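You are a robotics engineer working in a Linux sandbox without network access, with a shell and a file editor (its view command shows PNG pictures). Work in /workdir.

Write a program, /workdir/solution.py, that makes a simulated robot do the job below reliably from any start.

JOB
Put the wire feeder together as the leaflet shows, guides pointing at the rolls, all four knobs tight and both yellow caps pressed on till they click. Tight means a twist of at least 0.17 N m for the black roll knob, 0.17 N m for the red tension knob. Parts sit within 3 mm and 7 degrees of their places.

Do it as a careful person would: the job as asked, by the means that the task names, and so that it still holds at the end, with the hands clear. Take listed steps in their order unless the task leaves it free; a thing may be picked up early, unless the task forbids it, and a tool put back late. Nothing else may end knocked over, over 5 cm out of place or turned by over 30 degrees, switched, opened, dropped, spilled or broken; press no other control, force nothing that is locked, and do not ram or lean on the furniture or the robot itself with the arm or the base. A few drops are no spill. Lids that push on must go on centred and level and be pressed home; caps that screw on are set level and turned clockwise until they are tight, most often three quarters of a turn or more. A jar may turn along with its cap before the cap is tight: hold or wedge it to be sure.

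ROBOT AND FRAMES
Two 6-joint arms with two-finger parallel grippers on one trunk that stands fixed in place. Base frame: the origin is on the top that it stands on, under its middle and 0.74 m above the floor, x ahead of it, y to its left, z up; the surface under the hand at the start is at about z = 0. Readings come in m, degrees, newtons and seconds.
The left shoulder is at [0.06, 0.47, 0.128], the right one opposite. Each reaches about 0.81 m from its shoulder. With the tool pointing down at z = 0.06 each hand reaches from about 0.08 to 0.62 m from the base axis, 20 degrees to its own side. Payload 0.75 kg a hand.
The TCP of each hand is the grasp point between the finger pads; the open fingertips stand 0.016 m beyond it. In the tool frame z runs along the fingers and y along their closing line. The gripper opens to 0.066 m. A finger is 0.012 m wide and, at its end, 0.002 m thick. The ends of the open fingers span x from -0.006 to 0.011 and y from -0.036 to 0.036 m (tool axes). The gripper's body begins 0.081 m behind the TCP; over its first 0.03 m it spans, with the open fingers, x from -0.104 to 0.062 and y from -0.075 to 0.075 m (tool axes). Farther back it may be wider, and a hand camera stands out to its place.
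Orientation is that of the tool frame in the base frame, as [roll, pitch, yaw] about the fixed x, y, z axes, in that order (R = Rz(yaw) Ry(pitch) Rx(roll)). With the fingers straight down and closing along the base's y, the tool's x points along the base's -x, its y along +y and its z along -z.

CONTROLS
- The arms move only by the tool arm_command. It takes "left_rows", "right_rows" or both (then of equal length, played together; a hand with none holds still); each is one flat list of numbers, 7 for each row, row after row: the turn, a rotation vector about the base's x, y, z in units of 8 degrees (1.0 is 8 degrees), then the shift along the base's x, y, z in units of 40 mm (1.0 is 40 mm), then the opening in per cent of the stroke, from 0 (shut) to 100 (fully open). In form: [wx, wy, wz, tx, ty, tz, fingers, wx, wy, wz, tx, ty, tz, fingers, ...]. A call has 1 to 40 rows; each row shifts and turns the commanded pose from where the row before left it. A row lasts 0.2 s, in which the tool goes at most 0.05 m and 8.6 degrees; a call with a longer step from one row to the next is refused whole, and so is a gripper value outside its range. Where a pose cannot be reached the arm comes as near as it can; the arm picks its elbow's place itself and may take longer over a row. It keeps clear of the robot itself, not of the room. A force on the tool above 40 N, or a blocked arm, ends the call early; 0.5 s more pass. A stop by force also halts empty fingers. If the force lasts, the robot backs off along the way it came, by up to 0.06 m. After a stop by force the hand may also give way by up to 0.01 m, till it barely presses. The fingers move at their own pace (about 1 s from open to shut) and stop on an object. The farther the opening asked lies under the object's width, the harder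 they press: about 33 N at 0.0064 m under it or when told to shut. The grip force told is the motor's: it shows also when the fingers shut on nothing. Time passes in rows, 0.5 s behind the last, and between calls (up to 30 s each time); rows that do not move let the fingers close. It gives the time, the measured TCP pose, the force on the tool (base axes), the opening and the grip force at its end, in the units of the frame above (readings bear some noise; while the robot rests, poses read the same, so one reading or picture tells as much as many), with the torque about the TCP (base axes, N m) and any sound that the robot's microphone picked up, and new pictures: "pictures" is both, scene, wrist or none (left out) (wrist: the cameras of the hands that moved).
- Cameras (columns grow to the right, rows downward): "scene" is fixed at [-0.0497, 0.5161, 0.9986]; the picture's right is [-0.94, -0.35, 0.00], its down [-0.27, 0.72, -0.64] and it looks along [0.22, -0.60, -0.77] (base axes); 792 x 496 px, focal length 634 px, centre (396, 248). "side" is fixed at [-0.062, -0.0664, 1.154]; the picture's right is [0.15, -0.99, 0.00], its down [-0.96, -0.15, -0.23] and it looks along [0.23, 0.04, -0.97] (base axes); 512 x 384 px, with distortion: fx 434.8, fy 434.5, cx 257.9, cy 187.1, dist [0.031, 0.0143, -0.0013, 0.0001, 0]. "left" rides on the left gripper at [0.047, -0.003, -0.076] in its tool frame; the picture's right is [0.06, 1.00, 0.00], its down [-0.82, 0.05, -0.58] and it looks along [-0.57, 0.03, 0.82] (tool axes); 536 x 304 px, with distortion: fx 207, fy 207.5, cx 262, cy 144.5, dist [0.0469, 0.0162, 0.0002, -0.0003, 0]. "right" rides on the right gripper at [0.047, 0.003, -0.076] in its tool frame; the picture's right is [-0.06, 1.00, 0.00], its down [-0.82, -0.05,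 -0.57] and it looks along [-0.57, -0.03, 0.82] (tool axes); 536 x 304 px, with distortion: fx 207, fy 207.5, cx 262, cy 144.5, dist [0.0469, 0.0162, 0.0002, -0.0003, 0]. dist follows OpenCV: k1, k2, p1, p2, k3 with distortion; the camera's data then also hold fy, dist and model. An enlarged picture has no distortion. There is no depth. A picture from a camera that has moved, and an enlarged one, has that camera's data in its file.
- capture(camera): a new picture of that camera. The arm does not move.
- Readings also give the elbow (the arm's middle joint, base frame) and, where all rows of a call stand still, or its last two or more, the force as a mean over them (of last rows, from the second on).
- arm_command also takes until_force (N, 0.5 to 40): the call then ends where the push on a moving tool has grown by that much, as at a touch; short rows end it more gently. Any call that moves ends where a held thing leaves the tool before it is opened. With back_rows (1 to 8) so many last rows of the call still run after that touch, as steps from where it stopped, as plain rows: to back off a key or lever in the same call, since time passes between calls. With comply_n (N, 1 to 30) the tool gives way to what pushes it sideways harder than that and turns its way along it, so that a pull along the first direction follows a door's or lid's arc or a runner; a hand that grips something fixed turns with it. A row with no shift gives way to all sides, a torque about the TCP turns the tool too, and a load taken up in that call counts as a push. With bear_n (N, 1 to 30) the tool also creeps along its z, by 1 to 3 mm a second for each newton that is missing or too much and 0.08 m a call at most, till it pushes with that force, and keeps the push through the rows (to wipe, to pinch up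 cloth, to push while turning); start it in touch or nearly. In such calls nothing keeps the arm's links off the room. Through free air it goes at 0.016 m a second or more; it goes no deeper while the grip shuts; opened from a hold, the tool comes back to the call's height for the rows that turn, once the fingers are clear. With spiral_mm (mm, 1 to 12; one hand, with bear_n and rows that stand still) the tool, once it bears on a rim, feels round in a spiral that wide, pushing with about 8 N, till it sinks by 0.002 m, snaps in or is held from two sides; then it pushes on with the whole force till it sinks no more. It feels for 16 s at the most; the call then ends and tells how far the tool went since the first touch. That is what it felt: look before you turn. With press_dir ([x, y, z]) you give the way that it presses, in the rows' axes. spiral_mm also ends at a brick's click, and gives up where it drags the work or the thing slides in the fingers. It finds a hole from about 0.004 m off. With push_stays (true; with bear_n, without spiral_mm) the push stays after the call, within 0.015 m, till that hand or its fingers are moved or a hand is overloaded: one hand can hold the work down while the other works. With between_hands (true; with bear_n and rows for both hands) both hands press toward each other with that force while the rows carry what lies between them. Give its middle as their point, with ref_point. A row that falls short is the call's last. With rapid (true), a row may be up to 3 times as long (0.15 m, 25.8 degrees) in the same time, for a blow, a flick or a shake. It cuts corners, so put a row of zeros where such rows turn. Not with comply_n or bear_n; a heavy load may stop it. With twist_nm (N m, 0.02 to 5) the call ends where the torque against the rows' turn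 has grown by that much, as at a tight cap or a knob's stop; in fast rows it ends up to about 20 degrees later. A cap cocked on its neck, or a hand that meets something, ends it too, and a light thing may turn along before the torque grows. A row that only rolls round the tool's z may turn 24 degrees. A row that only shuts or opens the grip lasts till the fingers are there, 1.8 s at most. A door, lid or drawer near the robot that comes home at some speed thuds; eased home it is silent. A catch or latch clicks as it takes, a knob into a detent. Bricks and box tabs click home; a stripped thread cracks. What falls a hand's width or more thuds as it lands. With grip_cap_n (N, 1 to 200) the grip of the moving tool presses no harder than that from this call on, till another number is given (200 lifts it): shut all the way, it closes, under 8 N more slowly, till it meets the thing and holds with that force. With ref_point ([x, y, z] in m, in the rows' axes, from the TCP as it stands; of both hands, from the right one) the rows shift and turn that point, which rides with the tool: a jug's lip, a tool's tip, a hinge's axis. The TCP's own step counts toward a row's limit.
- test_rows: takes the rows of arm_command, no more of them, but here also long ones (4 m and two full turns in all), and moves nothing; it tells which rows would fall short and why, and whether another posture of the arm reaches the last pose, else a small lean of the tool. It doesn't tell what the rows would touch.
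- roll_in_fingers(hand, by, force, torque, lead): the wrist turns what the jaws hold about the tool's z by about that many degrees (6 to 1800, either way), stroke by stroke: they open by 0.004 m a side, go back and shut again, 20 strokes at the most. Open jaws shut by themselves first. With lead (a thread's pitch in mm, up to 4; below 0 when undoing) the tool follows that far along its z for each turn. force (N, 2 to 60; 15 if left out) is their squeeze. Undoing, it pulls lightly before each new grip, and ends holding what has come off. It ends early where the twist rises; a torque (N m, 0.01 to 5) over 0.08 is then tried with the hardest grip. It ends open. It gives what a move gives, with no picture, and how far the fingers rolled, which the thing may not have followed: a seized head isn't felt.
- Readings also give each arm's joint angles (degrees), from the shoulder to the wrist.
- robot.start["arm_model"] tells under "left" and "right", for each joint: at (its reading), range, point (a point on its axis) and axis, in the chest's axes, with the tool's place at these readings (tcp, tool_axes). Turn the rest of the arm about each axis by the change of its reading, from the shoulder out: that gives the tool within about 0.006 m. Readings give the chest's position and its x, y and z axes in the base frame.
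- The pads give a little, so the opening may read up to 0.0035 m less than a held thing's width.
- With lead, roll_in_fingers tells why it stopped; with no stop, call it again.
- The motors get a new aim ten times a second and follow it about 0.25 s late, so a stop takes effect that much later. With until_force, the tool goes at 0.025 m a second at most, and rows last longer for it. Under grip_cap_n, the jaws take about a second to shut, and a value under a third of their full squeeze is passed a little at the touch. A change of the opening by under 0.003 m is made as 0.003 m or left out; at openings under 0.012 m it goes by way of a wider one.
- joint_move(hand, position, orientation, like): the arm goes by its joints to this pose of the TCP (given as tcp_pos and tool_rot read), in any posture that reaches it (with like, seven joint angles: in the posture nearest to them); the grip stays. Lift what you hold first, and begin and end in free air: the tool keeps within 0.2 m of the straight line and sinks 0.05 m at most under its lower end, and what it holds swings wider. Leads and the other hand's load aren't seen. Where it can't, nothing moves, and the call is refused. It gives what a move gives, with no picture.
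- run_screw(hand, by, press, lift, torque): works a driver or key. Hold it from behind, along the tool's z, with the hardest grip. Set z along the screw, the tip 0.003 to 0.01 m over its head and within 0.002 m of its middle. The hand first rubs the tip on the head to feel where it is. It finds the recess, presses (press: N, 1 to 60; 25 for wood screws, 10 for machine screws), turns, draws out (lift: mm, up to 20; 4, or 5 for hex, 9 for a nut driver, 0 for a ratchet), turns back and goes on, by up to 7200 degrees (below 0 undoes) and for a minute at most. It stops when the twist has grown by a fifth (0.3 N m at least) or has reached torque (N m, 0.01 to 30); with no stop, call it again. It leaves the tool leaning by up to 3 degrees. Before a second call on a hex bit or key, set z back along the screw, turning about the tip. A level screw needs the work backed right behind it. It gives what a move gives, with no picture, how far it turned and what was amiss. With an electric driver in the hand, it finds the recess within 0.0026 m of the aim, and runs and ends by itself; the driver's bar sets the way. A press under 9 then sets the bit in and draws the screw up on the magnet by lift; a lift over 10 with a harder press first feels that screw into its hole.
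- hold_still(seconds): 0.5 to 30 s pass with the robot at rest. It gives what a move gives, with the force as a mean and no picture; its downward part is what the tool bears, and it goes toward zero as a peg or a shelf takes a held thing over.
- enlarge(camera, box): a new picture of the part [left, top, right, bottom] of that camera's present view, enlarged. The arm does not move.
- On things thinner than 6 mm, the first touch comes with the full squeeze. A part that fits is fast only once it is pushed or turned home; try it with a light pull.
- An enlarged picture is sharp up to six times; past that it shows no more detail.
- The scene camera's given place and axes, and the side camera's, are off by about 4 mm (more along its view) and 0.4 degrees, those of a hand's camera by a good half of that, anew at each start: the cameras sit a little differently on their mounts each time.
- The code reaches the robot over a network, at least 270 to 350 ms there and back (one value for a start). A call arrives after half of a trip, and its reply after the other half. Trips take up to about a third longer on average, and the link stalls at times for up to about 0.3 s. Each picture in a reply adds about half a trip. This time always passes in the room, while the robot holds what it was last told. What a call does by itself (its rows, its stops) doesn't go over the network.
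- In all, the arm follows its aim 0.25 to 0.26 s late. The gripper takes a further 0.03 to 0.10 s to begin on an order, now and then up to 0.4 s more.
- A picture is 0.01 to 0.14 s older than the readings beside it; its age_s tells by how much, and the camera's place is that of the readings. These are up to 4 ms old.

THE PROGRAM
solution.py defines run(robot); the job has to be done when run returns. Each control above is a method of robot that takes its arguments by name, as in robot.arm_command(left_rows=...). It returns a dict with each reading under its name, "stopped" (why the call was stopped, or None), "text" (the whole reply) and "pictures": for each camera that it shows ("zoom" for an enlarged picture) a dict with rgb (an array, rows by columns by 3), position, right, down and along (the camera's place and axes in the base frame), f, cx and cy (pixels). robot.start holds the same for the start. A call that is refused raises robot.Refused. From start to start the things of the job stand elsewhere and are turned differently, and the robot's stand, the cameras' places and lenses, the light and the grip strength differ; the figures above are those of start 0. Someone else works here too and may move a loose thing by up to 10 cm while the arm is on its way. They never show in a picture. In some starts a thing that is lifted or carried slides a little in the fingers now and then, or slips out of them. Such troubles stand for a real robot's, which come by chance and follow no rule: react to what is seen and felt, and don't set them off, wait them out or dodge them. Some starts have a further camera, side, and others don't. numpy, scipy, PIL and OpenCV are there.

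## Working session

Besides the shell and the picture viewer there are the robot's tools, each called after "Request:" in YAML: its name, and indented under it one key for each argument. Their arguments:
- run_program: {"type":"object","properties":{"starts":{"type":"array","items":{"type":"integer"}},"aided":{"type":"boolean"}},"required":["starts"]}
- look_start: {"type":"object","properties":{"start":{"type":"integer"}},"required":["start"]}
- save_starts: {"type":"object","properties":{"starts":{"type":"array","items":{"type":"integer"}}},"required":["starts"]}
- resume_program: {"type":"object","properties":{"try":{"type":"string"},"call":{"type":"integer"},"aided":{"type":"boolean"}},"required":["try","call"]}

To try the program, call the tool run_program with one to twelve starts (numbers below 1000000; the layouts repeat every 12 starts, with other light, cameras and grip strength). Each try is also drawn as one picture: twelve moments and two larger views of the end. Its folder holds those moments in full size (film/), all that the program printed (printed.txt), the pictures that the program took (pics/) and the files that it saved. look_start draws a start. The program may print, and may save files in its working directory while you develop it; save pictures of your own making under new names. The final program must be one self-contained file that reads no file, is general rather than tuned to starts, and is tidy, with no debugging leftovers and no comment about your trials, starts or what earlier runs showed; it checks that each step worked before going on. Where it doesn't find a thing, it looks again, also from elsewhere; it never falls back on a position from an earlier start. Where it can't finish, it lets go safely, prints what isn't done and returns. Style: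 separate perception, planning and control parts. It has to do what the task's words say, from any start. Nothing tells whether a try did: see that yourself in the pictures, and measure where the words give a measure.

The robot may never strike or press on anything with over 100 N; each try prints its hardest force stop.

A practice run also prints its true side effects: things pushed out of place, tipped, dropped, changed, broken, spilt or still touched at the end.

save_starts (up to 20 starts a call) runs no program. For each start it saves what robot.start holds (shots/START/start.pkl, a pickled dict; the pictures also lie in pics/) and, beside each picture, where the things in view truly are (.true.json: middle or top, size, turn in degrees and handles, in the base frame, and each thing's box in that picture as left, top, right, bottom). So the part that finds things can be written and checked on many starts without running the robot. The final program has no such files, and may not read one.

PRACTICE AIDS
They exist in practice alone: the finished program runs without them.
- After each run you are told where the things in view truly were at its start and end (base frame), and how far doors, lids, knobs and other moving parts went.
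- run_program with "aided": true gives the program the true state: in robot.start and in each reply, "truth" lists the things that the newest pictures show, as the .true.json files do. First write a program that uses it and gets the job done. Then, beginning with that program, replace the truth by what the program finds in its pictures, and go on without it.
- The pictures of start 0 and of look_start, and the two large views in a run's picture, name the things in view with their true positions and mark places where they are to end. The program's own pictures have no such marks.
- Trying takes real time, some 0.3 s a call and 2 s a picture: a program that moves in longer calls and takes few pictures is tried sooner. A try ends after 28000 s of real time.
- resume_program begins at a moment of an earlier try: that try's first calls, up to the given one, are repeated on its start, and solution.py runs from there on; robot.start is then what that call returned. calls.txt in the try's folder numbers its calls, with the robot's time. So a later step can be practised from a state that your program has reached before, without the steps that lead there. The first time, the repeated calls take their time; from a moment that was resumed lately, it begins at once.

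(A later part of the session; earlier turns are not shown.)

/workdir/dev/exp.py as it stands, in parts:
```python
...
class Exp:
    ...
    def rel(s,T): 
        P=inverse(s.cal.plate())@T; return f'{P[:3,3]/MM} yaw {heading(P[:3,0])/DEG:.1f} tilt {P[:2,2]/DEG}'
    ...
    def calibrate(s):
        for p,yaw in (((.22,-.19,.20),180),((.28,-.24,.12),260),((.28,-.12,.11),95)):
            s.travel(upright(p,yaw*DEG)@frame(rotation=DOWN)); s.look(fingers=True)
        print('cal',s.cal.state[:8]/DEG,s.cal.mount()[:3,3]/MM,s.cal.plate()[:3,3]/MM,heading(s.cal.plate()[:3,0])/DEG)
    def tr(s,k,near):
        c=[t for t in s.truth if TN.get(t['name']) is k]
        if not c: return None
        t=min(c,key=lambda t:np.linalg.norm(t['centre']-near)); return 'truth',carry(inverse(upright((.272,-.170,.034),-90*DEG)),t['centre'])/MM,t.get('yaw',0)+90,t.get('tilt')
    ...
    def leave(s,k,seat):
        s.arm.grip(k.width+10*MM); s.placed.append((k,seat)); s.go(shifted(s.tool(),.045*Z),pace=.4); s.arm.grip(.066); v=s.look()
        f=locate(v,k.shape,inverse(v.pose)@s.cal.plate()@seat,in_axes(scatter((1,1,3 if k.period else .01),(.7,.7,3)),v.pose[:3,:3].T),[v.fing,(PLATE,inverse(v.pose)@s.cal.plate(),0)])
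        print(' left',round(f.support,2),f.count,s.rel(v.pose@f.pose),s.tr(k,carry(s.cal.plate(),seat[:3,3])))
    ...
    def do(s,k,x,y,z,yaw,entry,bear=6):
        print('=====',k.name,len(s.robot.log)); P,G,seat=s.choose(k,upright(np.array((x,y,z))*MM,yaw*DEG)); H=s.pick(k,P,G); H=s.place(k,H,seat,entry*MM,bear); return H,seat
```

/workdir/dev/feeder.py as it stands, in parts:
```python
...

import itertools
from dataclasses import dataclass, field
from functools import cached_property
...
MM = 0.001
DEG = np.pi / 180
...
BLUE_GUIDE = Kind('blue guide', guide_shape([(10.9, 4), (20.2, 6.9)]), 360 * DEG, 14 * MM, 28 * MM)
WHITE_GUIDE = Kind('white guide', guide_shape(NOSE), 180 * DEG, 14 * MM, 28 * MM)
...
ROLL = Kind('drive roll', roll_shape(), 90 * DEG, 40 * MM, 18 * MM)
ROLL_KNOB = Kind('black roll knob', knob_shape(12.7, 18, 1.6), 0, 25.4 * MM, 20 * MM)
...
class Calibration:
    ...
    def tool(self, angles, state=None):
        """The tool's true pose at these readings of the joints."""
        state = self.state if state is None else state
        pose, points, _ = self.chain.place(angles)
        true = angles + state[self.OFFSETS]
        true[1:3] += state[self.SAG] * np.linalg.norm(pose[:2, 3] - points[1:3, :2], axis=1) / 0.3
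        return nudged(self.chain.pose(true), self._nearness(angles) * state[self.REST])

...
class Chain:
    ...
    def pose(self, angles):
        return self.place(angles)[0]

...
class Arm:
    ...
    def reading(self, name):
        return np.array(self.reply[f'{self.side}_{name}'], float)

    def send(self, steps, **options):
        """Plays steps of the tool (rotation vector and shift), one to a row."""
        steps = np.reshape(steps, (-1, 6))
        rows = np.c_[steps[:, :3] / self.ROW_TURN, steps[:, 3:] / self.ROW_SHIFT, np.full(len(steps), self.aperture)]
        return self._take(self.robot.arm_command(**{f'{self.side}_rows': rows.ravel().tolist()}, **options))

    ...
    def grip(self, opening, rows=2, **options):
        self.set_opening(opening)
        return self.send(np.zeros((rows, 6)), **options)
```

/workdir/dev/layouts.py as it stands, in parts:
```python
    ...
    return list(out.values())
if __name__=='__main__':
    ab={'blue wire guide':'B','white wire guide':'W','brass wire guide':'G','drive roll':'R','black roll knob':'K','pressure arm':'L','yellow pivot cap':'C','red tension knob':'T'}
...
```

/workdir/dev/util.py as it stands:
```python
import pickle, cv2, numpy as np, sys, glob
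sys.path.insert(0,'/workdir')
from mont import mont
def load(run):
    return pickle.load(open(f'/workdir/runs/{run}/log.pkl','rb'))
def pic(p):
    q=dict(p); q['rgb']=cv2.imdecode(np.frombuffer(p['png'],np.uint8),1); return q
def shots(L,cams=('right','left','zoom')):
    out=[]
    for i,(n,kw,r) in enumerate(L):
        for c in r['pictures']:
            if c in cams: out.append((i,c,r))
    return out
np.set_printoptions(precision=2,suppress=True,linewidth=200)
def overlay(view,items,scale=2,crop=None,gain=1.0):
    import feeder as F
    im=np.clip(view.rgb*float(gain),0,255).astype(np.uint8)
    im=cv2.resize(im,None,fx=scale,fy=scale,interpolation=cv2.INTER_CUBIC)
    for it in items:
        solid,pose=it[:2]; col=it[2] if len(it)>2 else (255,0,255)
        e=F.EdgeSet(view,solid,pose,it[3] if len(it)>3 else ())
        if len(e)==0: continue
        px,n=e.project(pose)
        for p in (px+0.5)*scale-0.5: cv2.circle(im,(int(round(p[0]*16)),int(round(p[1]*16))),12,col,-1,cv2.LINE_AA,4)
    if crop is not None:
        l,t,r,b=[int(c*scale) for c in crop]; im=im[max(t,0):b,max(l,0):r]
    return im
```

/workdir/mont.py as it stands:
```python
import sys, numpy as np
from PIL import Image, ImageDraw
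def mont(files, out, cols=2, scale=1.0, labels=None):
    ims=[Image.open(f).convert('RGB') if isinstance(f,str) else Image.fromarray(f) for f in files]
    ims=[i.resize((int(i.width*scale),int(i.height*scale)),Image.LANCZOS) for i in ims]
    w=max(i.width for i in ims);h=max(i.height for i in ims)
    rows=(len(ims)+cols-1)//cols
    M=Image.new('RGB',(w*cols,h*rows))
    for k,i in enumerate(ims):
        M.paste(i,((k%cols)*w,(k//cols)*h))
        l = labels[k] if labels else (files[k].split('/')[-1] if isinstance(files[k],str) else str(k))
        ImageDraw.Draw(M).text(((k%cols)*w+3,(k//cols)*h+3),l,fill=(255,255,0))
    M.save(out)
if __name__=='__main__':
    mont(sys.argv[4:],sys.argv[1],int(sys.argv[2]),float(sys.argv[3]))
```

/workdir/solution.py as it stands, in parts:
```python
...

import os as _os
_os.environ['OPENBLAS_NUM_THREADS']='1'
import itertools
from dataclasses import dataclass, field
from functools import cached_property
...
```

```bash
cd /workdir && cut -c1-420 runs/007_start1/out.txt; head -24 runs/007_start7/out.txt | cut -c1-200
```

```text
  t=3.4 travel err [-0.3 -0.2  0.1] [-0.6 -0.2  1.6] None
   fit 0.91 136 chi2 2.0 [-0.13  0.   -0.01] [-0.04 -2.17 -2.65]
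   fit 0.62 873 chi2 0.3 [0.51 0.51 1.  ] [ 4.15 -3.59 -3.45]
  t=7.9 travel err [0.12 0.04 0.07] [-1.12  0.57  0.29] None
   fit 0.85 136 chi2 0.4 [-0.07  0.11  0.1 ] [ 0.06 -0.04  0.04]
   fit 0.66 719 chi2 1.7 [-0.22 -0.12 -0.05] [ 0.78  0.75 -0.26]
  t=14.3 travel err [-1.06  0.1   0.  ] [ 2.53 -0.84 -0.33] None
   fit 0.82 136 chi2 0.1 [ 0.07  0.07 -0.04] [-0.06  0.   -0.05]
   fit 0.62 705 chi2 4.2 [ 0.02  0.01 -0.05] [-0.35  0.71  1.07]
cal [ 0.02  0.3  -0.12 -0.97  0.5  -0.16 -0.01 -0.01] [ 43.65   1.98 -75.05] [ 270.32 -170.98   34.02] -90.1896173261842
===== blue guide 7
  t=23.5 travel err [-0.78 -0.57 -0.2 ] [-0.31  0.25  0.63] None
   no fit 0.0 0
 seen blue guide 0.64 184 [ 0.41  0.83 -1.38] [ 0.02 -0.05  0.61]
  t=25.9 err [ 0.1  -0.3   0.37] [-1.6   0.24 -0.71] F [0.1 0.8 2.1] None
  t=27.4 err [-0.11  0.11 -0.01] [ 0.23 -0.33  0.76] F [-0.1  0.9  2.6] None
 width 0.0129 33.1 [0.91 0.06 0.05]
  t=33.6 travel err [-0.43 -0.22  0.11] [-1.11  0.63  0.  ] None
   fit 0.55 103 chi2 0.5 [0.01 0.06 0.12] [0.07 0.26 0.26]
 inhand 0.51 184 at [ 0.83 -0.12 30.45] d [ 0.54 -1.5   0.43] [-0.96 -0.2   2.41] | [-95.09  -0.8   22.65] yaw -0.3 tilt [ 1.06 -0.76] ('truth', array([-90.,  -3.,  40.]), 0.0, 1)
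  t=35.8 err [-0.44  0.05 -0.3 ] [-1.62 -1.4  -3.09] F [-1.7 -2.9  0.2] None
  t=37.3 err [ 0.36  0.06 -0.27] [1.22 0.78 0.96] F [0.6 2.  1.4] None
 spiral 7.0 stopped in row 3 (right hand): it sank and bears again, or is held from two sides; the commanded pose is now the measured one [-95.86  -0.43  -9.87] yaw -0.3 tilt [ 0.68 -0.23]
    > right_ft_force: [0.0, -0.2, 2.6] | right_mean force: [0.63, 1.18, 7.12] | right_ft_torque: [0.14, -0.07, 0.0] | right_grip_width: 0.0129 | right_grip_force: 32.7 | right joints allow a turn about the tool's z of: [200.0, -140.0] | the right tool went since the first touch: [-0.0022, -0.0007, -0.0079] | stopped in row 3 (right hand): it sank and bears again, or is held from two sides; the commanded pose is now t
   fit 0.53 90 chi2 2.9 [0.25 0.15 0.23] [0.42 0.07 0.01]
 inhand 0.54 184 at [ 1.42 -0.2  29.82] d [ 0.17  0.55 -0.42] [ 0.59 -0.08 -0.63] | [-95.22  -0.05  -9.  ] yaw 0.1 tilt [ 0.16 -0.42] ('truth', array([-90.,  -2.,   8.]), 0.0, 1)
  t=48.2 err [-1.01  0.58 -0.02] [ -0.26  -1.12 -10.09] F [-0.2  0.1 -3.7] None
   fit 0.63 116 chi2 2.4 [ 0.06 -0.02  0.08] [-0.31  0.25  0.35]
 left 0.57 167 [-94.31  -0.73  -7.95] yaw 1.1 tilt [0.12 1.55] ('truth', array([-90.,  -2.,   8.]), 0.0, 0)
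===== white guide 22
  t=53.3 travel err [ 0.75 -0.92  0.1 ] [1.62 1.76 7.52] None
   no fit 0.0 0
 seen white guide 0.7 183 [ 1.92 -0.13 -0.58] [0.08 0.08 0.35]
  t=55.6 err [ 0.74 -0.49 -0.16] [-2.46  1.14  5.34] F [1.  1.3 1.7] None
  t=57.3 err [-0.78  0.63 -0.05] [-1.21 -1.43 -3.33] F [-3.6 -5.8  0.6] None
 width 0.0129 33.1 [-1.02 -1.63 -4.43]
  t=62.2 travel err [ 0.75 -0.12 -0.04] [3.25 1.88 7.21] None
   fit 0.54 119 chi2 0.6 [-0.05 -0.12 -0.1 ] [0.02 0.32 0.13]
 inhand 0.61 182 at [ 0.46 -0.19 24.2 ] d [0.1  0.31 0.03] [0.06 0.73 0.63] | [-1.86  2.54 31.5 ] yaw -0.1 tilt [ 0.42 -0.21] ('truth', array([-2.,  1., 47.]), 0.0, 1)
  t=64.8 err [ 0.34 -0.08 -0.03] [ 0.04 -1.09 -0.98] F [1.  0.9 2.3] None
  t=66.4 err [ 0.05  0.12 -0.01] [-0.09  0.52  0.43] F [0.6 2.  0.5] None
 spiral 18.5 None [ 0.72 -0.59 -7.86] yaw 0.1 tilt [ 0.46 -1.07]
    > right_ft_force: [0.3, -4.0, 14.1] | right_mean force: [3.36, 0.67, 7.44] | right_ft_torque: [0.02, 0.02, 0.01] | right_grip_width: 0.0129 | right_grip_force: 33.4 | right joints allow a turn about the tool's z of: [210.0, -140.0] | the right tool went since the first touch: [-0.0012, -0.0009, -0.0001]
   no fit 0.51 142
 inhand 0.64 182 at [-0.48 -0.27 24.7 ] d [ 0.07 -2.25  0.06] [-0.94 -0.08  0.49] | [-0.21 -0.51 -8.35] yaw 0.1 tilt [ 2.71 -1.14] ('truth', array([ 1., -3.,  8.]), 0.0, 1)
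  t=89.5 err [-2.02  1.66  0.48] [ -7.13  -2.01 -16.51] F [-0.4 -1.1 -1.9] None
   fit 0.6 363 chi2 0.8 [-0.01 -0.17 -0.06] [ 0.24 -0.09  0.01]
 left 0.75 130 [-0.11 -0.01 -8.21] yaw 0.1 tilt [1.32 0.64] ('truth', array([ 0., -2.,  8.]), 0.0, 0)
===== drive roll 37
  t=97.7 travel err [ 0.97 -1.42  0.62] [ 0.5   4.21 11.06] None
   no fit 0.0 5
 seen drive roll 0.58 199 [ 2.29  2.28 -0.84] [ 0.08  0.01 -0.08]
  t=100.2 err [-0.01 -0.01 -0.4 ] [ 0.91 -0.12 -1.24] F [-0.1  1.5  1.3] None
  t=101.6 err [-0.01  0.   -0.38] [ 1.15 -0.95 -0.14] F [0.  1.2 1.2] None
 width 0.0385 33.0 [ 0.65 -1.05 -0.84]
  t=106.0 travel err [-0.49  0.37  0.04] [-0.56 -0.46 -3.27] None
   fit 0.65 104 chi2 0.2 [0.02 0.13 0.02] [-0.13  0.13  0.11]
 inhand 0.62 186 at [ 2.69 -0.1  17.71] d [ 0.31 -0.    0.54] [ 1.06 -0.87  0.54] | [-43.18 -19.85  40.74] yaw -0.5 tilt [-0.5   0.06] ('truth', array([-43., -22.,  49.]), 0.0, 1)
  t=108.1 err [ 0.7  -0.03  0.12] [-0.48  0.54  4.25] F [1.1 0.7 0.7] None
  t=110.0 err [ 0.01 -0.12  0.24] [0.98 0.34 0.38] F [-0.9  0.8  0.7] None
 spiral 18.9 None [-45.27 -20.13   5.79] yaw 0.9 tilt [ 1.02 -0.26]
    > right_ft_force: [-2.3, 0.6, 7.3] | right_mean force: [1.08, 0.63, 6.61] | right_ft_torque: [0.04, -0.1, -0.04] | right_grip_width: 0.0385 | right_grip_force: 32.8 | right joints allow a turn about the tool's z of: [200.0, -140.0] | the right tool went since the first touch: [-0.0005, -0.0006, 0.0]
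   fit 0.64 110 chi2 1.3 [-0.01  0.21  0.15] [-0.09 -0.15  0.13]
 inhand 0.66 188 at [ 2.73 -0.1  17.47] d [0.09 1.04 0.09] [ 0.04 -0.   -0.24] | [-45.27 -20.19   6.16] yaw 0.8 tilt [-0.03 -0.45] ('truth', array([-45., -22.,  14.]), 1.0, 0)
  t=134.0 err [-2.43  1.35 -0.41] [  0.12  -7.63 -16.03] F [-0.1  0.  -2.2] None
   fit 0.61 150 chi2 0.5 [ 0.04  0.03 -0.02] [-0.06  0.09  0.23]
 left 0.7 188 [-45.22 -19.87   6.99] yaw 0.9 tilt [ 2.95 -0.36] ('truth', array([-45., -22.,  14.]), 1.0, 0)
===== black roll knob 52
  t=148.5 travel err [ 0.3  -1.79 -0.3 ] [ 3.07  2.52 10.9 ] None
   no fit 0.58 30
 seen black roll knob 0.36 164 [ 2.38  0.62 -0.6 ] [ 0.06 -0.02  0.  ]
  t=151.1 err [-0.19 -0.12 -0.11] [-2.96  1.14 -1.08] F [0.2 1.4 1.9] None
  t=152.6 err [ 0.2   0.24 -0.08] [ 0.25 -0.48 -0.52] F [-1.2 -0.8  2.2] None
 width 0.0231 33.1 [ 0.05 -0.78 -2.32]
  t=157.2 travel err [-0.72  0.83 -0.09] [ 1.5  -1.46 -3.25] None
   fit 0.61 101 chi2 0.4 [0.01 0.1  0.  ] [0.21 0.15 0.05]
 inhand 0.45 148 at [ 1.37 -0.22 19.53] d [-1.05 -0.39 -0.  ] [-0.58 -0.6   1.84] | [-43.72 -18.01  50.42] yaw -0.1 tilt [-0.34  1.85] ('truth', array([-43., -20.,  61.]), 255.0, 3)
  t=159.3 err [ 0.26 -0.06  0.13] [0.61 0.41 0.04] F [ 3.5  4.5 -0.1] None
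  t=161.0 err [ 0.67 -0.26  0.15] [0.58 0.62 5.83] F [1.9 1.7 2.6] None
 spiral 9.0 stopped in row 3 (right hand): it sank and bears again, or is held from two sides; the commanded pose is now the measured one [-46.15 -19.89  24.59] yaw -0.3 tilt [0.48 0.76]
    > right_ft_force: [0.3, 2.2, 0.7] | right_mean force: [0.01, -1.32, 7.0] | right_ft_torque: [-0.02, -0.02, -0.01] | right_grip_width: 0.0224 | right_grip_force: 32.8 | right joints allow a turn about the tool's z of: [200.0, -140.0] | the right tool went since the first touch: [-0.0004, -0.0002, -0.0045] | stopped in row 3 (right hand): it sank and bears again, or is held from two sides; the commanded pose is now
   fit 0.64 93 chi2 0.1 [ 0.04  0.11 -0.  ] [-0.15  0.01 -0.08]
 inhand 0.34 137 at [ 2.15 -0.02 18.99] d [0.55 1.03 0.  ] [ 0.78  0.2  -0.54] | [-45.38 -20.16  25.12] yaw -0.3 tilt [-0.55  0.21] ('truth', array([-45., -22.,  36.]), 249.0, 0)
73.1 [-47.43 -20.26  26.13] yaw -178.4 tilt [ 0.56 -0.1 ]
    > right_ft_force: [-1.9, -1.0, 1.2] | right_mean force: [-0.85, -1.88, 0.65] | right_ft_torque: [-0.05, 0.03, 0.01] | right_grip_width: 0.0661 | right_grip_force: 0.0 | fingers rolled: 541.0 | strokes: 7
  t=246.4 err [-1.13  0.54 -0.01] [ -0.5   -0.99 -10.36] F [ 0.3  0.5 -3.4] None
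   fit 0.63 432 chi2 1.4 [ 0.01 -0.06 -0.07] [-0.24  0.23  0.49]
 left 0.43 167 [-44.09 -19.95  24.22] yaw -0.0 tilt [-0.2  -0.34] ('truth', array([-45., -22.,  34.]), 69.0, 0)
===== pressure arm 68
  t=252.2 travel err [ 1.64  1.11 -0.23] [ 0.62  2.38 11.9 ] None
   no fit 0.0 0
 seen pressure arm 0.39 195 [ 0.87 -0.51 -1.17] [-0.04  0.01 -0.09]
  t=254.7 err [0.34 0.14 0.09] [ 0.54 -0.61 -1.5 ] F [-0.2 -0.5  1.8] None
  t=256.2 err [-0.01  0.15  0.01] [ 0.53 -0.38  0.82] F [ 1.1 -0.7  0.9] None
 width 0.0238 33.4 [-0.06 -0.08 -0.07]
  t=262.9 travel err [-0.55  0.98  0.02] [-0.87  0.6  -2.38] None
   no fit 0.87 16
 inhand 0.41 173 at [27.91 -0.29 20.5 ] d [ 0.57 -0.08 -0.43] [-0.71 -0.46  1.62] | [-46.11  45.35  54.28] yaw 0.5 tilt [-0.47  0.41] ('truth', array([-46.,  26.,  67.]), 0.0, 1)
  t=265.0 err [ 0.13 -0.08  0.38] [0.33 1.08 0.73] F [0.4 2.1 1. ] None
  t=266.7 err [ 0.13 -0.08  0.21] [ 0.28 -0.73  0.03] F [1.  0.4 1.5] None
 spiral 19.7 None [-44.83  45.8   -0.55] yaw 1.2 tilt [ 0.96 -0.61]
    > right_ft_force: [5.9, 6.3, 7.4] | right_mean force: [1.19, 0.71, 5.85] | right_ft_torque: [0.05, 0.01, 0.04] | right_grip_width: 0.0238 | right_grip_force: 33.1 | right joints allow a turn about the tool's z of: [210.0, -140.0] | the right tool went since the first touch: [-0.0015, -0.001, -0.0004]
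   fit 0.59 50 chi2 0.8 [-0.13  0.07  0.21] [0.35 0.21 0.4 ]
 inhand 0.41 174 at [27.98 -0.53 20.09] d [0.63 0.52 0.26] [ 0.06 -0.25 -0.41] | [-44.62  46.22  -0.14] yaw 1.0 tilt [ 0.44 -1.27] ('truth', array([-44.,  27.,  13.]), 1.0, 0)
  t=290.6 err [-2.32  1.56 -0.1 ] [ -8.6   -6.2  -15.99] F [-0.9 -0.4 -3.4] None
   fit 0.7 82 chi2 1.3 [-0.05  0.17  0.07] [ 0.08 -0.24  0.64]
 left 0.49 201 [-45.52  45.95  -0.14] yaw 0.2 tilt [ 0.35 -0.38] ('truth', array([-44.,  27.,  13.]), 0.0, 0)
===== yellow cap 83
  t=299.8 travel err [-0.59 -2.24  0.59] [ 1.24  4.55 16.49] None
   fit 0.86 83 chi2 0.9 [-0.   -0.04 -0.05] [-0.22 -0.57  0.4 ]
 seen yellow cap 0.55 110 [ 1.58 -0.25 -0.57] [ 0.02 -0.05 -0.  ]
  t=302.3 err [-0.22 -0.07 -0.13] [ 0.42 -0.06 -0.16] F [0.9 0.6 1.4] None
  t=303.8 err [ 0.03 -0.06  0.  ] [0.43 0.21 0.33] F [0.9 0.8 1.7] None
 width 0.0147 32.9 [0.31 0.01 0.12]
  t=309.1 travel err [-0.24  0.38 -0.49] [ 0.54 -0.9  -0.89] None
   fit 0.57 90 chi2 0.7 [-0.03 -0.08 -0.02] [0.27 0.08 0.45]
 inhand 0.62 86 at [ 2.67 -0.07 22.37] d [-0.16  1.02 -0.  ] [-0.2  -0.13  2.25] | [-18.06  46.75  47.98] yaw 179.5 tilt [-1.26  0.57] ('truth', array([-18.,  45.,  58.]), 209.0, 1)
  t=311.3 err [-0.16  0.18 -0.14] [ 0.28  0.57 -1.85] F [1.6 1.6 2.5] None
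  t=312.8 err [ 0.04 -0.21  0.07] [-0.07 -0.51  0.35] F [2.1 2.1 1.8] None
 spiral 3.0 stopped in row 3 (right hand): it sank and bears again, or is held from two sides; the commanded pose is now the measured one [-19.93  45.84  17.5 ] yaw -179.7 tilt [ 0.56 -0.49]
    > right_ft_force: [-0.7, -0.5, 0.3] | right_mean force: [-0.61, -0.68, 7.97] | right_ft_torque: [0.05, -0.05, 0.03] | right_grip_width: 0.0147 | right_grip_force: 32.6 | right joints allow a turn about the tool's z of: [210.0, -130.0] | the right tool went since the first touch: [-0.0005, 0.0001, -0.0009] | heard: snap | stopped in row 3 (right hand): it sank and bears again, or is held from two sides; the comman
   fit 0.61 79 chi2 0.8 [-0.02 -0.05  0.05] [0.21 0.33 0.05]
 inhand 0.63 87 at [ 3.32  0.01 21.76] d [-0.35  1.5  -0.  ] [ 0.65  0.08 -0.62] | [-19.11  45.9   17.96] yaw -179.7 tilt [-0.96 -0.16] ('truth', array([-19.,  44.,  27.]), 210.0, 0)
  t=319.7 err [-0.92  0.76 -0.09] [-1.25 -1.88 -9.36] F [-0.5 -1.2 -2.9] None
   fit 0.65 131 chi2 2.3 [-0.06 -0.1  -0.15] [ 0.03 -0.42  0.51]
 left 0.66 111 [-19.14  46.27  18.12] yaw 180.0 tilt [-0.24 -0.55] ('truth', array([-19.,  44.,  27.]), 210.0, 0)
===== red tension knob 98
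  t=330.4 travel err [-0.98 -1.91  0.05] [ 2.18  4.27 15.79] None
   no fit 0.72 18
 seen red tension knob 0.4 188 [ 2.02 -0.5  -0.77] [ 0.06 -0.03  0.03]
  t=332.9 err [-0.42 -0.01 -0.16] [-0.43 -0.58  0.02] F [0.7 0.  1.7] None
  t=334.7 err [0.22 0.26 0.1 ] [-0.01  0.2  -0.5 ] F [1.3 0.4 1.8] None
 width 0.0234 33.1 [-0.34 -0.08 -0.9 ]
  t=341.1 travel err [-0.73  0.66 -0.29] [-2.39 -4.19 -7.17] None
   no fit 0.76 34
 inhand 0.59 175 at [ 1.99 -0.48 28.9 ] d [0.57 0.28 0.  ] [-0.15 -0.32  1.79] | [-66.57  43.68  49.06] yaw 179.7 tilt [-1.01  0.09] ('truth', array([-66.,  41.,  67.]), 120.0, 1)
  t=343.3 err [-0.42 -0.1   0.24] [-0.3   0.09 -0.12] F [-2.1 -4.7 -0.3] None
  t=345.0 err [ 0.99 -0.3  -0.14] [2.14 4.58 4.29] F [0.1 0.5 2.4] None
 spiral 12.1 stopped in row 3 (right hand): it sank and bears again, or is held from two sides; the commanded pose is now the measured one [-72.07  46.17  24.44] yaw -179.5 tilt [ 1.39 -0.05]
    > right_ft_force: [-0.4, -2.0, -1.3] | right_mean force: [-0.13, 1.51, 7.57] | right_ft_torque: [0.11, -0.15, -0.01] | right_grip_width: 0.0234 | right_grip_force: 33.1 | right joints allow a turn about the tool's z of: [210.0, -130.0] | the right tool went since the first touch: [-0.0023, -0.0044, -0.0089] | stopped in row 3 (right hand): it sank and bears again, or is held from two sides; the commanded pose is 
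   no fit 0.77 29
 inhand 0.58 177 at [ 2.86 -0.49 28.48] d [0.22 1.74 0.  ] [ 0.86 -0.01 -0.41] | [-71.2   46.2   24.83] yaw -179.5 tilt [-0.34 -0.3 ] ('truth', array([-71.,  44.,  42.]), 120.0, 0)
69.89999999999998 [-73.86  45.33  20.6 ] yaw -6.5 tilt [3.54 1.5 ]
    > right_ft_force: [-0.2, 0.7, -1.0] | right_mean force: [0.16, 0.32, -0.69] | right_ft_torque: [0.07, -0.1, 0.0] | right_grip_width: 0.057 | right_grip_force: 0.0 | fingers rolled: 671.0 | strokes: 7
  t=430.3 err [-0.94  0.69 -0.3 ] [-0.02 -0.89 -8.77] F [-1.2 -0.9 -3.3] None
   fit 0.64 446 chi2 3.2 [ 0.13  0.01 -0.03] [-0.1   0.55  0.62]
 left 0.56 189 [-70.82  46.22  24.2 ] yaw -180.0 tilt [-0.1   0.03] ('truth', array([-71.,  44.,  40.]), 176.0, 0)
  t=2.5 travel err [-0.2 -0.1  0.1] [-0.6 -3.8 -0.9] None
   fit 0.88 136 chi2 1.2 [ 0.01  0.44 -0.1 ] [ 1.38 -0.77 -0.28]
   fit 0.66 884 chi2 17.9 [-2.28  1.04 -1.75] [-42.66   7.49   3.26]
  t=7.3 travel err [ 0.22  0.97 -0.14] [-0.33  3.29  2.68] None
   fit 0.96 136 chi2 0.4 [-0.02  0.25 -0.02] [-0.03  0.06 -0.07]
   fit 0.69 651 chi2 6.1 [-0.82  0.4   0.16] [-0.92 -1.27 -1.2 ]
  t=13.6 travel err [-0.99  0.51  0.13] [-0.81 -0.65  0.91] None
   fit 0.92 136 chi2 0.3 [ 0.14  0.13 -0.04] [-0.04 -0.01  0.  ]
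   fit 0.68 872 chi2 13.7 [0.38 0.23 0.06] [-3.03 -0.17  1.81]
cal [ 0.66  0.13 -0.18  1.59  1.17  1.37 -0.01  0.01] [ 45.7    0.9  -76.27] [ 261.55 -213.68   34.06] -88.77807272240624
===== blue guide 7
  t=22.4 travel err [-0.48 -0.19  0.1 ] [ 2.07 -0.13  1.  ] None
   no fit 0.0 0
 seen blue guide 0.23 184 [ 4.92 -1.33  0.09] [ 0.11 -0.06 -4.08]
  t=24.6 err [-0.31 -0.09  0.42] [-0.7   0.87 -2.1 ] F [-0.7  0.5  2.1] None
  t=26.1 err [ 0.11 -0.07 -0.32] [-1.22 -0.45  0.97] F [-0.7  0.9  1.3] None
 width 0.0236 28.2 [-1.23 -0.95  0.68]
  t=31.4 travel err [-0.15 -0.37 -0.35] [-1.43  0.07 -1.21] None
   fit 0.52 104 chi2 1.2 [ 0.03  0.14 -0.05] [ 0.21 -0.06  0.53]
 inhand 0.22 177 at [ 4.52 -2.49 25.27] d [ 0.08 -3.05  1.27] [ 1.08 -1.16 -3.41] | [-92.67   0.23  27.57] yaw -1.6 tilt [ 2.91 -0.53] ('truth', array([  -0., -162.,  -19.]), 74.0, 0)
  t=33.7 err [-0.23  0.39 -0.56] [-0.99 -2.7  -3.16] F [-2.6 -3.5  0.9] None
  t=35.1 err [-0.51  0.17  0.14] [-1.2   0.04  0.81] F [-1.8 -3.1  2.4] None
 spiral 17.7 None [-91.79   6.65  -0.91] yaw -1.0 tilt [-0.1  -0.11]
    > right_ft_force: [-3.0, -3.4, 7.3] | right_mean force: [-1.85, 0.88, 6.28] | right_ft_torque: [-0.25, 0.23, -0.05] | right_grip_width: 0.0232 | right_grip_force: 28.6 | right joints allow a turn 
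```

```bash
cd /workdir && sed -n 60,68p runs/007_start1/calls.txt | cut -c1-200; sed -n 106,113p runs/007_start1/calls.txt | cut -c1-120; cd dev; cat > t1.py <<'E'
from util import *
L=load('007_start1'); ims=[];lb=[]
print(L[63][2]['text'][:100], [k for k in L[62][2]], [k for k in L[63][2]]); print({k:v for k,v in L[92][2].items() if k not in('text','pictures','truth')})
for i,c,r in shots(L,('right',)):
    if i in (13,21,43,47,54,58,62,67,70,74,78,82,89,97,108):
        im=pic(r['pictures']['right'])['rgb']; ims.append(im); lb.append(str(i))
mont(ims,'/workdir/tmp/a.png',3,1.0,lb)
E
python3 t1.py
```

```text
60 161.0 s arm_command
61 170.0 s arm_command
62 170.4 s capture
63 243.1 s roll_in_fingers
64 244.7 s arm_command
65 246.4 s arm_command
66 248.1 s arm_command
67 248.4 s capture
68 252.2 s arm_command
106 345.0 s arm_command
107 357.1 s arm_command
108 357.5 s capture
109 427.0 s roll_in_fingers
110 428.7 s arm_command
111 430.3 s arm_command
112 432.0 s arm_command
113 432.4 s capture
t: 243.1
left_tcp_pos: [0.3006, 0.4701, 0.3185]
left_tool_rot: [179.6, -0.8, 179.7]
left_ft_force: [ ['stopped', 'text', 'taken', 'truth', 'pictures'] ['stopped', 'text', 't', 'left_tcp_pos', 'left_tool_rot', 'left_ft_force', 'left_mean force', 'left_ft_torque', 'left_grip_width', 'left_grip_force', 'left_joint angles', 'left_elbow', 'right_tcp_pos', 'right_tool_rot', 'right_ft_force', 'right_mean force', 'right_ft_torque', 'right_grip_width', 'right_grip_force', 'right_joint angles', 'right_elbow', 'chest position', 'chest axes', 'fingers rolled', 'strokes', 'truth', 'pictures']
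{'stopped': 'stopped in row 3 (right hand): it sank and bears again, or is held from two sides; the commanded pose is now the measured one', 't': 315.8, 'left_tcp_pos': [0.3006, 0.4701, 0.3185], 'left_tool_rot': [179.6, -0.8, 179.7], 'left_ft_force': [0.2, 0.0, 0.2], 'left_mean force': [-0.01, -0.05, -0.07], 'left_ft_torque': [0.01, 0.01, 0.02], 'left_grip_width': 0.0661, 'left_grip_force': 0.1, 'left_joint angles': [0.3, -19.4, 0.0, 92.4, -0.4, 107.8, -0.1], 'left_elbow': [0.016, 0.4701, 0.4311], 'right_tcp_pos': [0.3144, -0.1461, 0.0752], 'right_tool_rot': [-179.8, 2.6, -90.3], 'right_ft_force': [-0.7, -0.5, 0.3], 'right_mean force': [-0.61, -0.68, 7.97], 'right_ft_torque': [0.05, -0.05, 0.03], 'right_grip_width': 0.0147, 'right_grip_force': 32.6, 'right_joint angles': [51.1, 14.6, 0.0, 100.7, 1.6, 62.5, -39.3], 'right_elbow': [0.1439, -0.3661, 0.4029], "right joints allow a turn about the tool's z of": [210.0, -130.0], 'the right tool went since the first touch': [-0.0005, 0.0001, -0.0009], 'chest position': [0.0001, 0.0002, 0.1281], 'chest axes': [[1.0, 0.0, 0.0], [0.0, 1.0, 0.0], [0.0, 0.0, 1.0]], 'heard': 'snap', 'stopped in row 3 (right hand)': 'it sank and bears again, or is held from two sides; the commanded pose is now the measured one'}
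```

View /workdir/tmp/a.png

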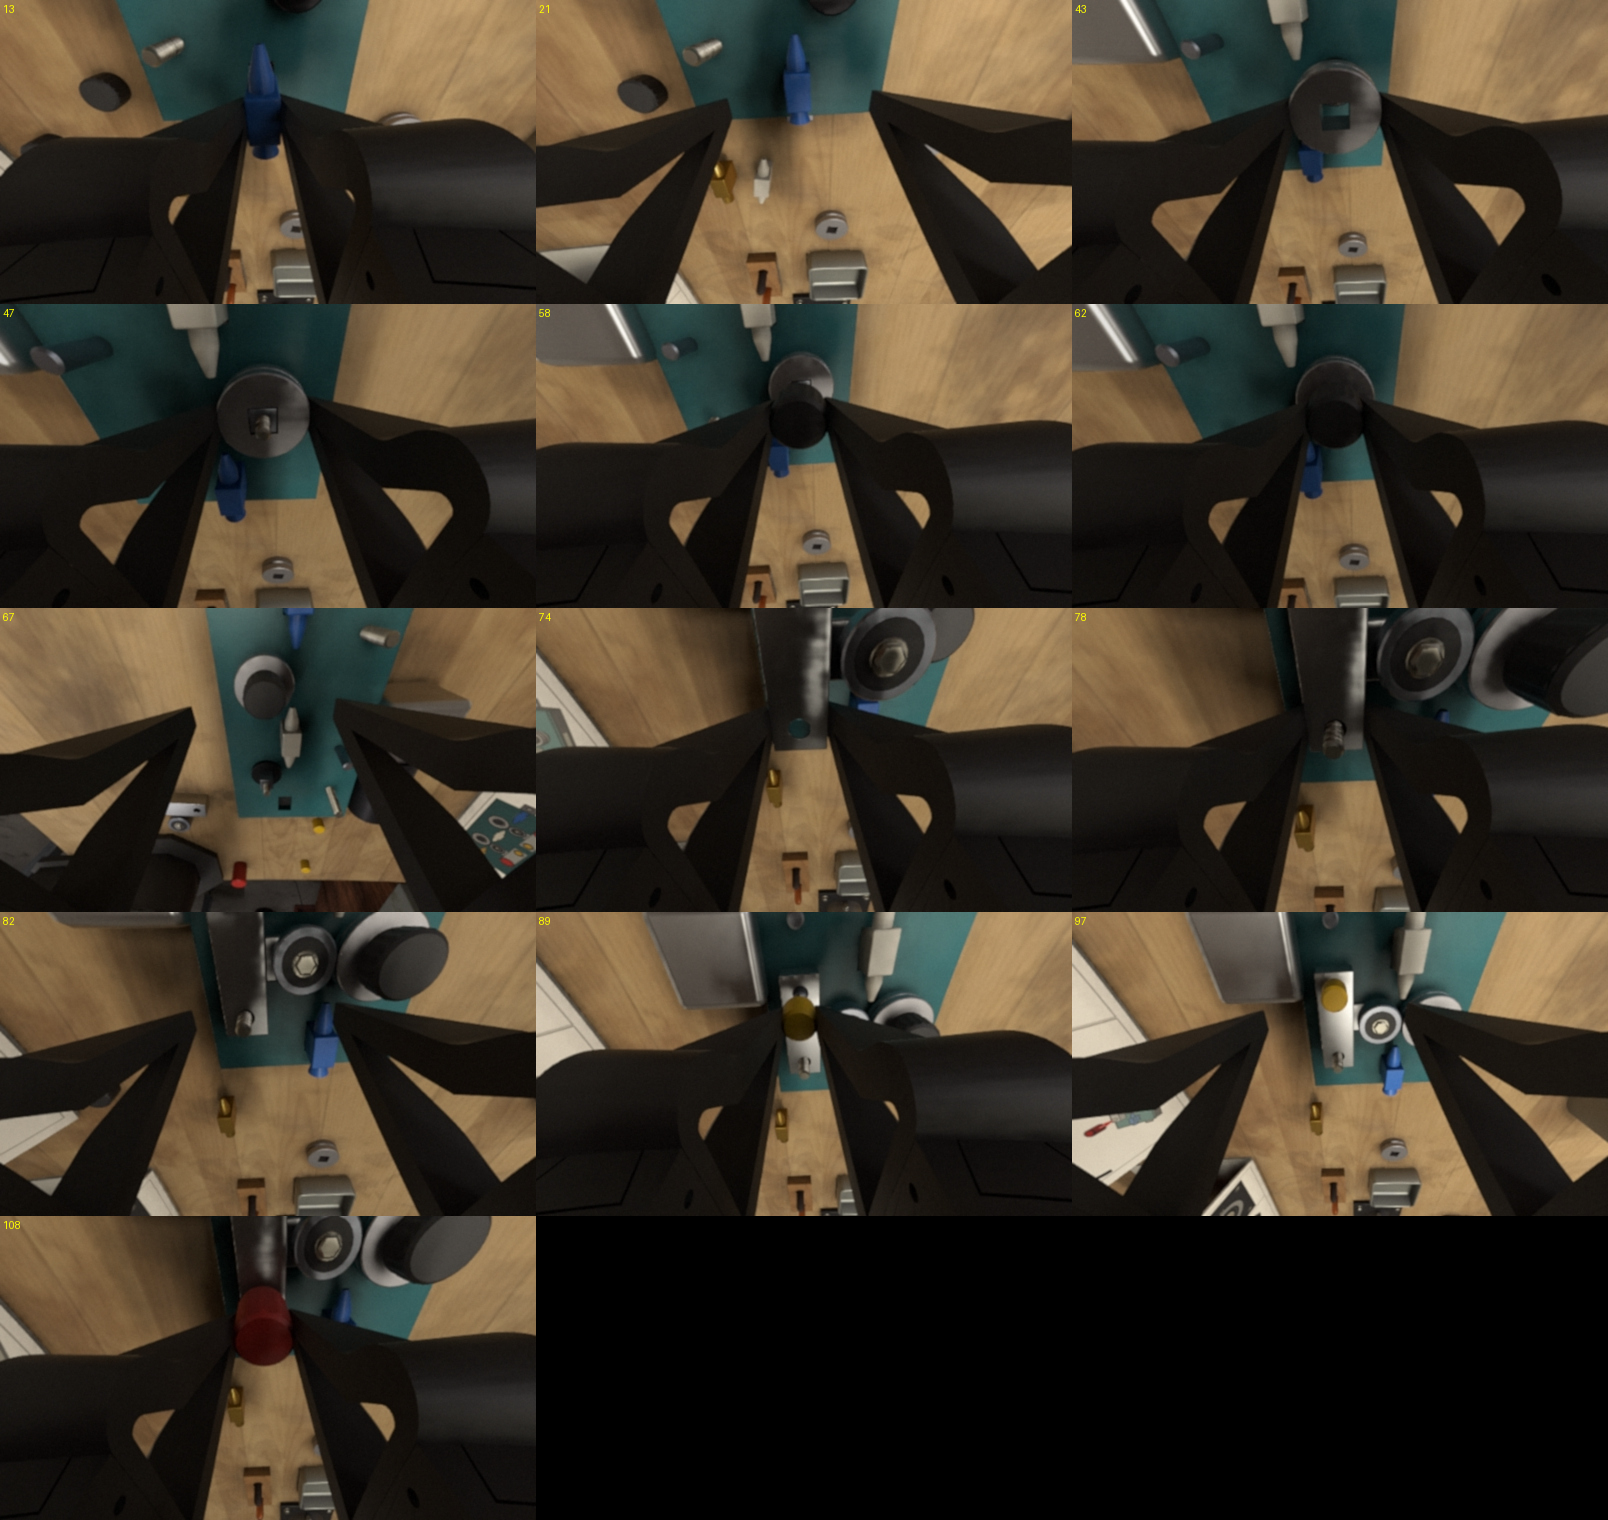

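```bash
cd /workdir && ls runs/007_start1/pics | grep png | tr '\n' ' '; du -sh runs/007_start1; df -h . | tail -1
cat > dev/logwrap.py <<'E'

# ---- development wrapper ----
import pickle as _pk, time as _tm, traceback as _tb, cv2 as _cv
class _Log:
    def __init__(s, robot):
        s._r=robot; s.Refused=robot.Refused; s.log=[]; s._old=[]
        if _RESUME:
            s._old=_pk.load(open(f'/workdir/runs/{_RESUME[0]}/log.pkl','rb'))[:_RESUME[1]+1]; s.start=s._replay('start')
        else: s.start=robot.start; s._add('start',{},robot.start)
    def _replay(s,name):
        e=s._old.pop(0); s.log.append(e); assert e[0]==name,(len(s.log),e[0],name)
        if 'refused' in e[2]: raise s.Refused(e[2]['refused'])
        return {**e[2],'pictures':{c:{**p,'rgb':_cv.imdecode(np.frombuffer(p['png'],np.uint8),1)} for c,p in e[2]['pictures'].items()}}
    def _add(s,name,kw,r):
        q={k:v for k,v in r.items() if k!='pictures'}
        q['pictures']={c:{**{k:v for k,v in p.items() if k!='rgb'},'png':_cv.imencode('.png',p['rgb'])[1].tobytes()} for c,p in r.get('pictures',{}).items()}
        s.log.append((name,kw,q))
    def __getattr__(s,name):
        def g(**kw):
            if s._old: return s._replay(name)
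            try: r=getattr(s._r,name)(**kw)
            except s.Refused as e:
                s.log.append((name,kw,{'refused':str(e),'pictures':{}})); raise
            s._add(name,kw,r); return r
        return g
_run=run
def run(robot):
    global LOG
    L=LOG=_Log(robot); t0=_tm.time(); _cv.setNumThreads(1)
    import sys as _sys
    _so=_sys.stdout; _sys.stdout=open('out.txt','w',buffering=1)
    try: _run(L)
    except Exception: print(_tb.format_exc()); print(_tb.format_exc()[-600:],file=_so)
    finally:
        _sys.stdout.close(); _sys.stdout=_so
        print('real time',round(_tm.time()-t0),'cpu',round(_tm.process_time()),'calls',len(L.log))
        _pk.dump(L.log,open('log.pkl','wb'))
E
cat > dev/build.py <<'E'
import glob,sys
def source(upto='zz'):
    return '\n\n'.join(open(f).read().rstrip()+'\n' for f in sorted(glob.glob('/workdir/src/*.py')) if f.split('/')[-1][:2]<=upto)
if __name__=='__main__':
    s=source()
    open('/workdir/dev/feeder.py','w').write(s)
    if len(sys.argv)>1:
        if sys.argv[1]!='final':
            s=s.replace("import itertools\n","import os as _os\n_os.environ['OPENBLAS_NUM_THREADS']='1'\nimport itertools\n",1); res=None
            for f in sys.argv[1:]:
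                if ':' in f: res=(f.split(':')[0],int(f.split(':')[1]))
                elif f!='dev': s+='\n\n'+open(f).read()
            s+=f'\n_RESUME={res!r}\n'+open('/workdir/dev/logwrap.py').read()
        open('/workdir/solution.py','w').write(s)
E
cat > dev/e6.py <<'E'
def screw(s,k,seat,n,cap):
    a=s.arm
    def roll(deg,step=23,**kw):
        m=int(np.ceil(abs(deg)/step)); z=a.pose[:3,2]; q=a.angles[5]; t=a.reply['t']
        r=a.send([np.r_[z*deg*DEG/m,0,0,0]]*m+[np.zeros(6)]*kw.pop('rest',0),**kw)
        print(f" roll {deg:.0f} got {(a.angles[5]-q)/DEG:.1f} dt {r['t']-t:.1f} F",a.reading('ft_force'),'T',a.reading('ft_torque'),'w',a.opening,a.reading('grip_force'),s.rel(s.tool()),r['stopped'],r.get('heard')); return r
    for i in range(n):
        a.grip(k.width+10*MM,1); roll(-165-a.angles[5]/DEG); a.grip(0,1,grip_cap_n=cap)
        r=roll(160); r=roll(160)
        s.truth=s.robot.capture(camera='right')['truth']; print(i,len(s.robot.log),s.tr(k,s.tool()[:3,3]))
        if abs(a.reading('ft_torque')[2])>.1: break
    a.grip(k.width+10*MM,1); roll(-90-a.angles[5]/DEG); a.grip(0,1,grip_cap_n=200)
    for i in range(24):
        r=roll(4)
        if i%4==3: s.truth=s.robot.capture(camera='right')['truth']; print(i,len(s.robot.log),s.tr(k,s.tool()[:3,3]))
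def run(robot):
    s=Exp(robot); s.calibrate()
    for k,x,yaw in ((BLUE_GUIDE,-94,0),(WHITE_GUIDE,0,0)):
        H,seat=s.do(k,x,0,-8,yaw,8); s.leave(k,seat)
    H,seat=s.do(ROLL,-45,-20,6,0,13.5); s.leave(ROLL,seat)
    H,seat=s.do(ROLL_KNOB,-45,-20,20,0,10.5)
    print('LIVE'); screw(s,ROLL_KNOB,seat,8,8)
E
python3 dev/build.py dev dev/exp.py dev/e6.py 007_start1:62
```

```text
000_left.png 000_right.png 000_scene.png 000_side.png 002_right.png 005_right.png 008_right.png 011_right.png 017_right.png 023_right.png 028_right.png 030_right.png 037_right.png 042_right.png 047_right.png 050_right.png 056_right.png 062_right.png 066_right.png 070_right.png 076_right.png 081_right.png 087_right.png 089_right.png 095_right.png 100_right.png 104_right.png 106_right.png 112_right.png 116_right.png 121_right.png 123_right.png 129_right.png 133_right.png 139_right.png 15M	runs/007_start1
/dev/vda        252G  1.6G   80G   2% /
```

Request:
resume_program:
  try: "007_start1"
  call: 62
  aided: true

```text
start 1: the program ran to its end; ended at 330 s after 81 calls; force stops 0; side effects: none; picture: runs/008_start1/film.png
truly, at the start (base frame, m): blue wire guide middle [0.08, -0.061, 0.015], turned 1.0 degrees; white wire guide middle [0.309, 0.022, 0.015], turned -101.0 degrees; brass wire guide middle [0.347, 0.017, 0.015], turned -88.0 degrees; drive roll middle [0.157, -0.014, 0.007], turned -99.0 degrees; pressure arm middle [0.132, -0.308, 0.012], turned -6.0 degrees; drive roll middle [0.239, 0.11, 0.007], turned 79.0 degrees; pressure arm middle [0.438, -0.312, 0.012], turned 144.0 degrees; black roll knob middle [0.388, -0.065, 0.009], turned 113.0 degrees; red tension knob middle [0.034, -0.335, 0.016], turned -101.0 degrees; yellow pivot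 cap middle [0.323, -0.344, 0.008], turned 55.0 degrees; black roll knob middle [0.461, -0.014, 0.009], turned 34.0 degrees; red tension knob middle [0.198, -0.469, 0.016], turned -54.0 degrees; yellow pivot cap middle [0.314, -0.46, 0.008], turned 92.0 degrees; brass retaining cap middle [0.31, 0.49, 0.016], turned -90.0 degrees; copper nozzle middle [0.22, 0.49, 0.023], turned -90.0 degrees; leaflet middle [0.559, 0.34, 0.133], turned -90.0 degrees
truly, at the end (base frame, m): blue wire guide middle [0.27, -0.08, 0.042], turned -90.0 degrees; white wire guide middle [0.27, -0.17, 0.042], turned -90.0 degrees; brass wire guide middle [0.347, 0.017, 0.015], turned -89.0 degrees; drive roll middle [0.25, -0.125, 0.048], turned -92.0 degrees; pressure arm middle [0.132, -0.308, 0.012], turned -6.0 degrees; drive roll middle [0.239, 0.11, 0.007], turned 79.0 degrees; pressure arm middle [0.438, -0.312, 0.012], turned 144.0 degrees; black roll knob middle [0.25, -0.125, 0.065], turned -90.0 degrees; red tension knob middle [0.034, -0.335, 0.016], turned -101.0 degrees; yellow pivot cap middle [0.323, -0.344, 0.008], turned 55.0 degrees; black roll knob middle [0.461, -0.014, 0.009], turned 34.0 degrees; red tension knob middle [0.198, -0.469, 0.016], turned -54.0 degrees; yellow pivot cap middle [0.314, -0.46, 0.008], turned 92.0 degrees; brass retaining cap middle [0.31, 0.49, 0.016], turned -90.0 degrees; copper nozzle middle [0.22, 0.49, 0.023], turned -90.0 degrees; burnt electrode middle [0.335, 0.2, 0.022], turned -90.0 degrees
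real time 216 cpu 16 calls 144
```

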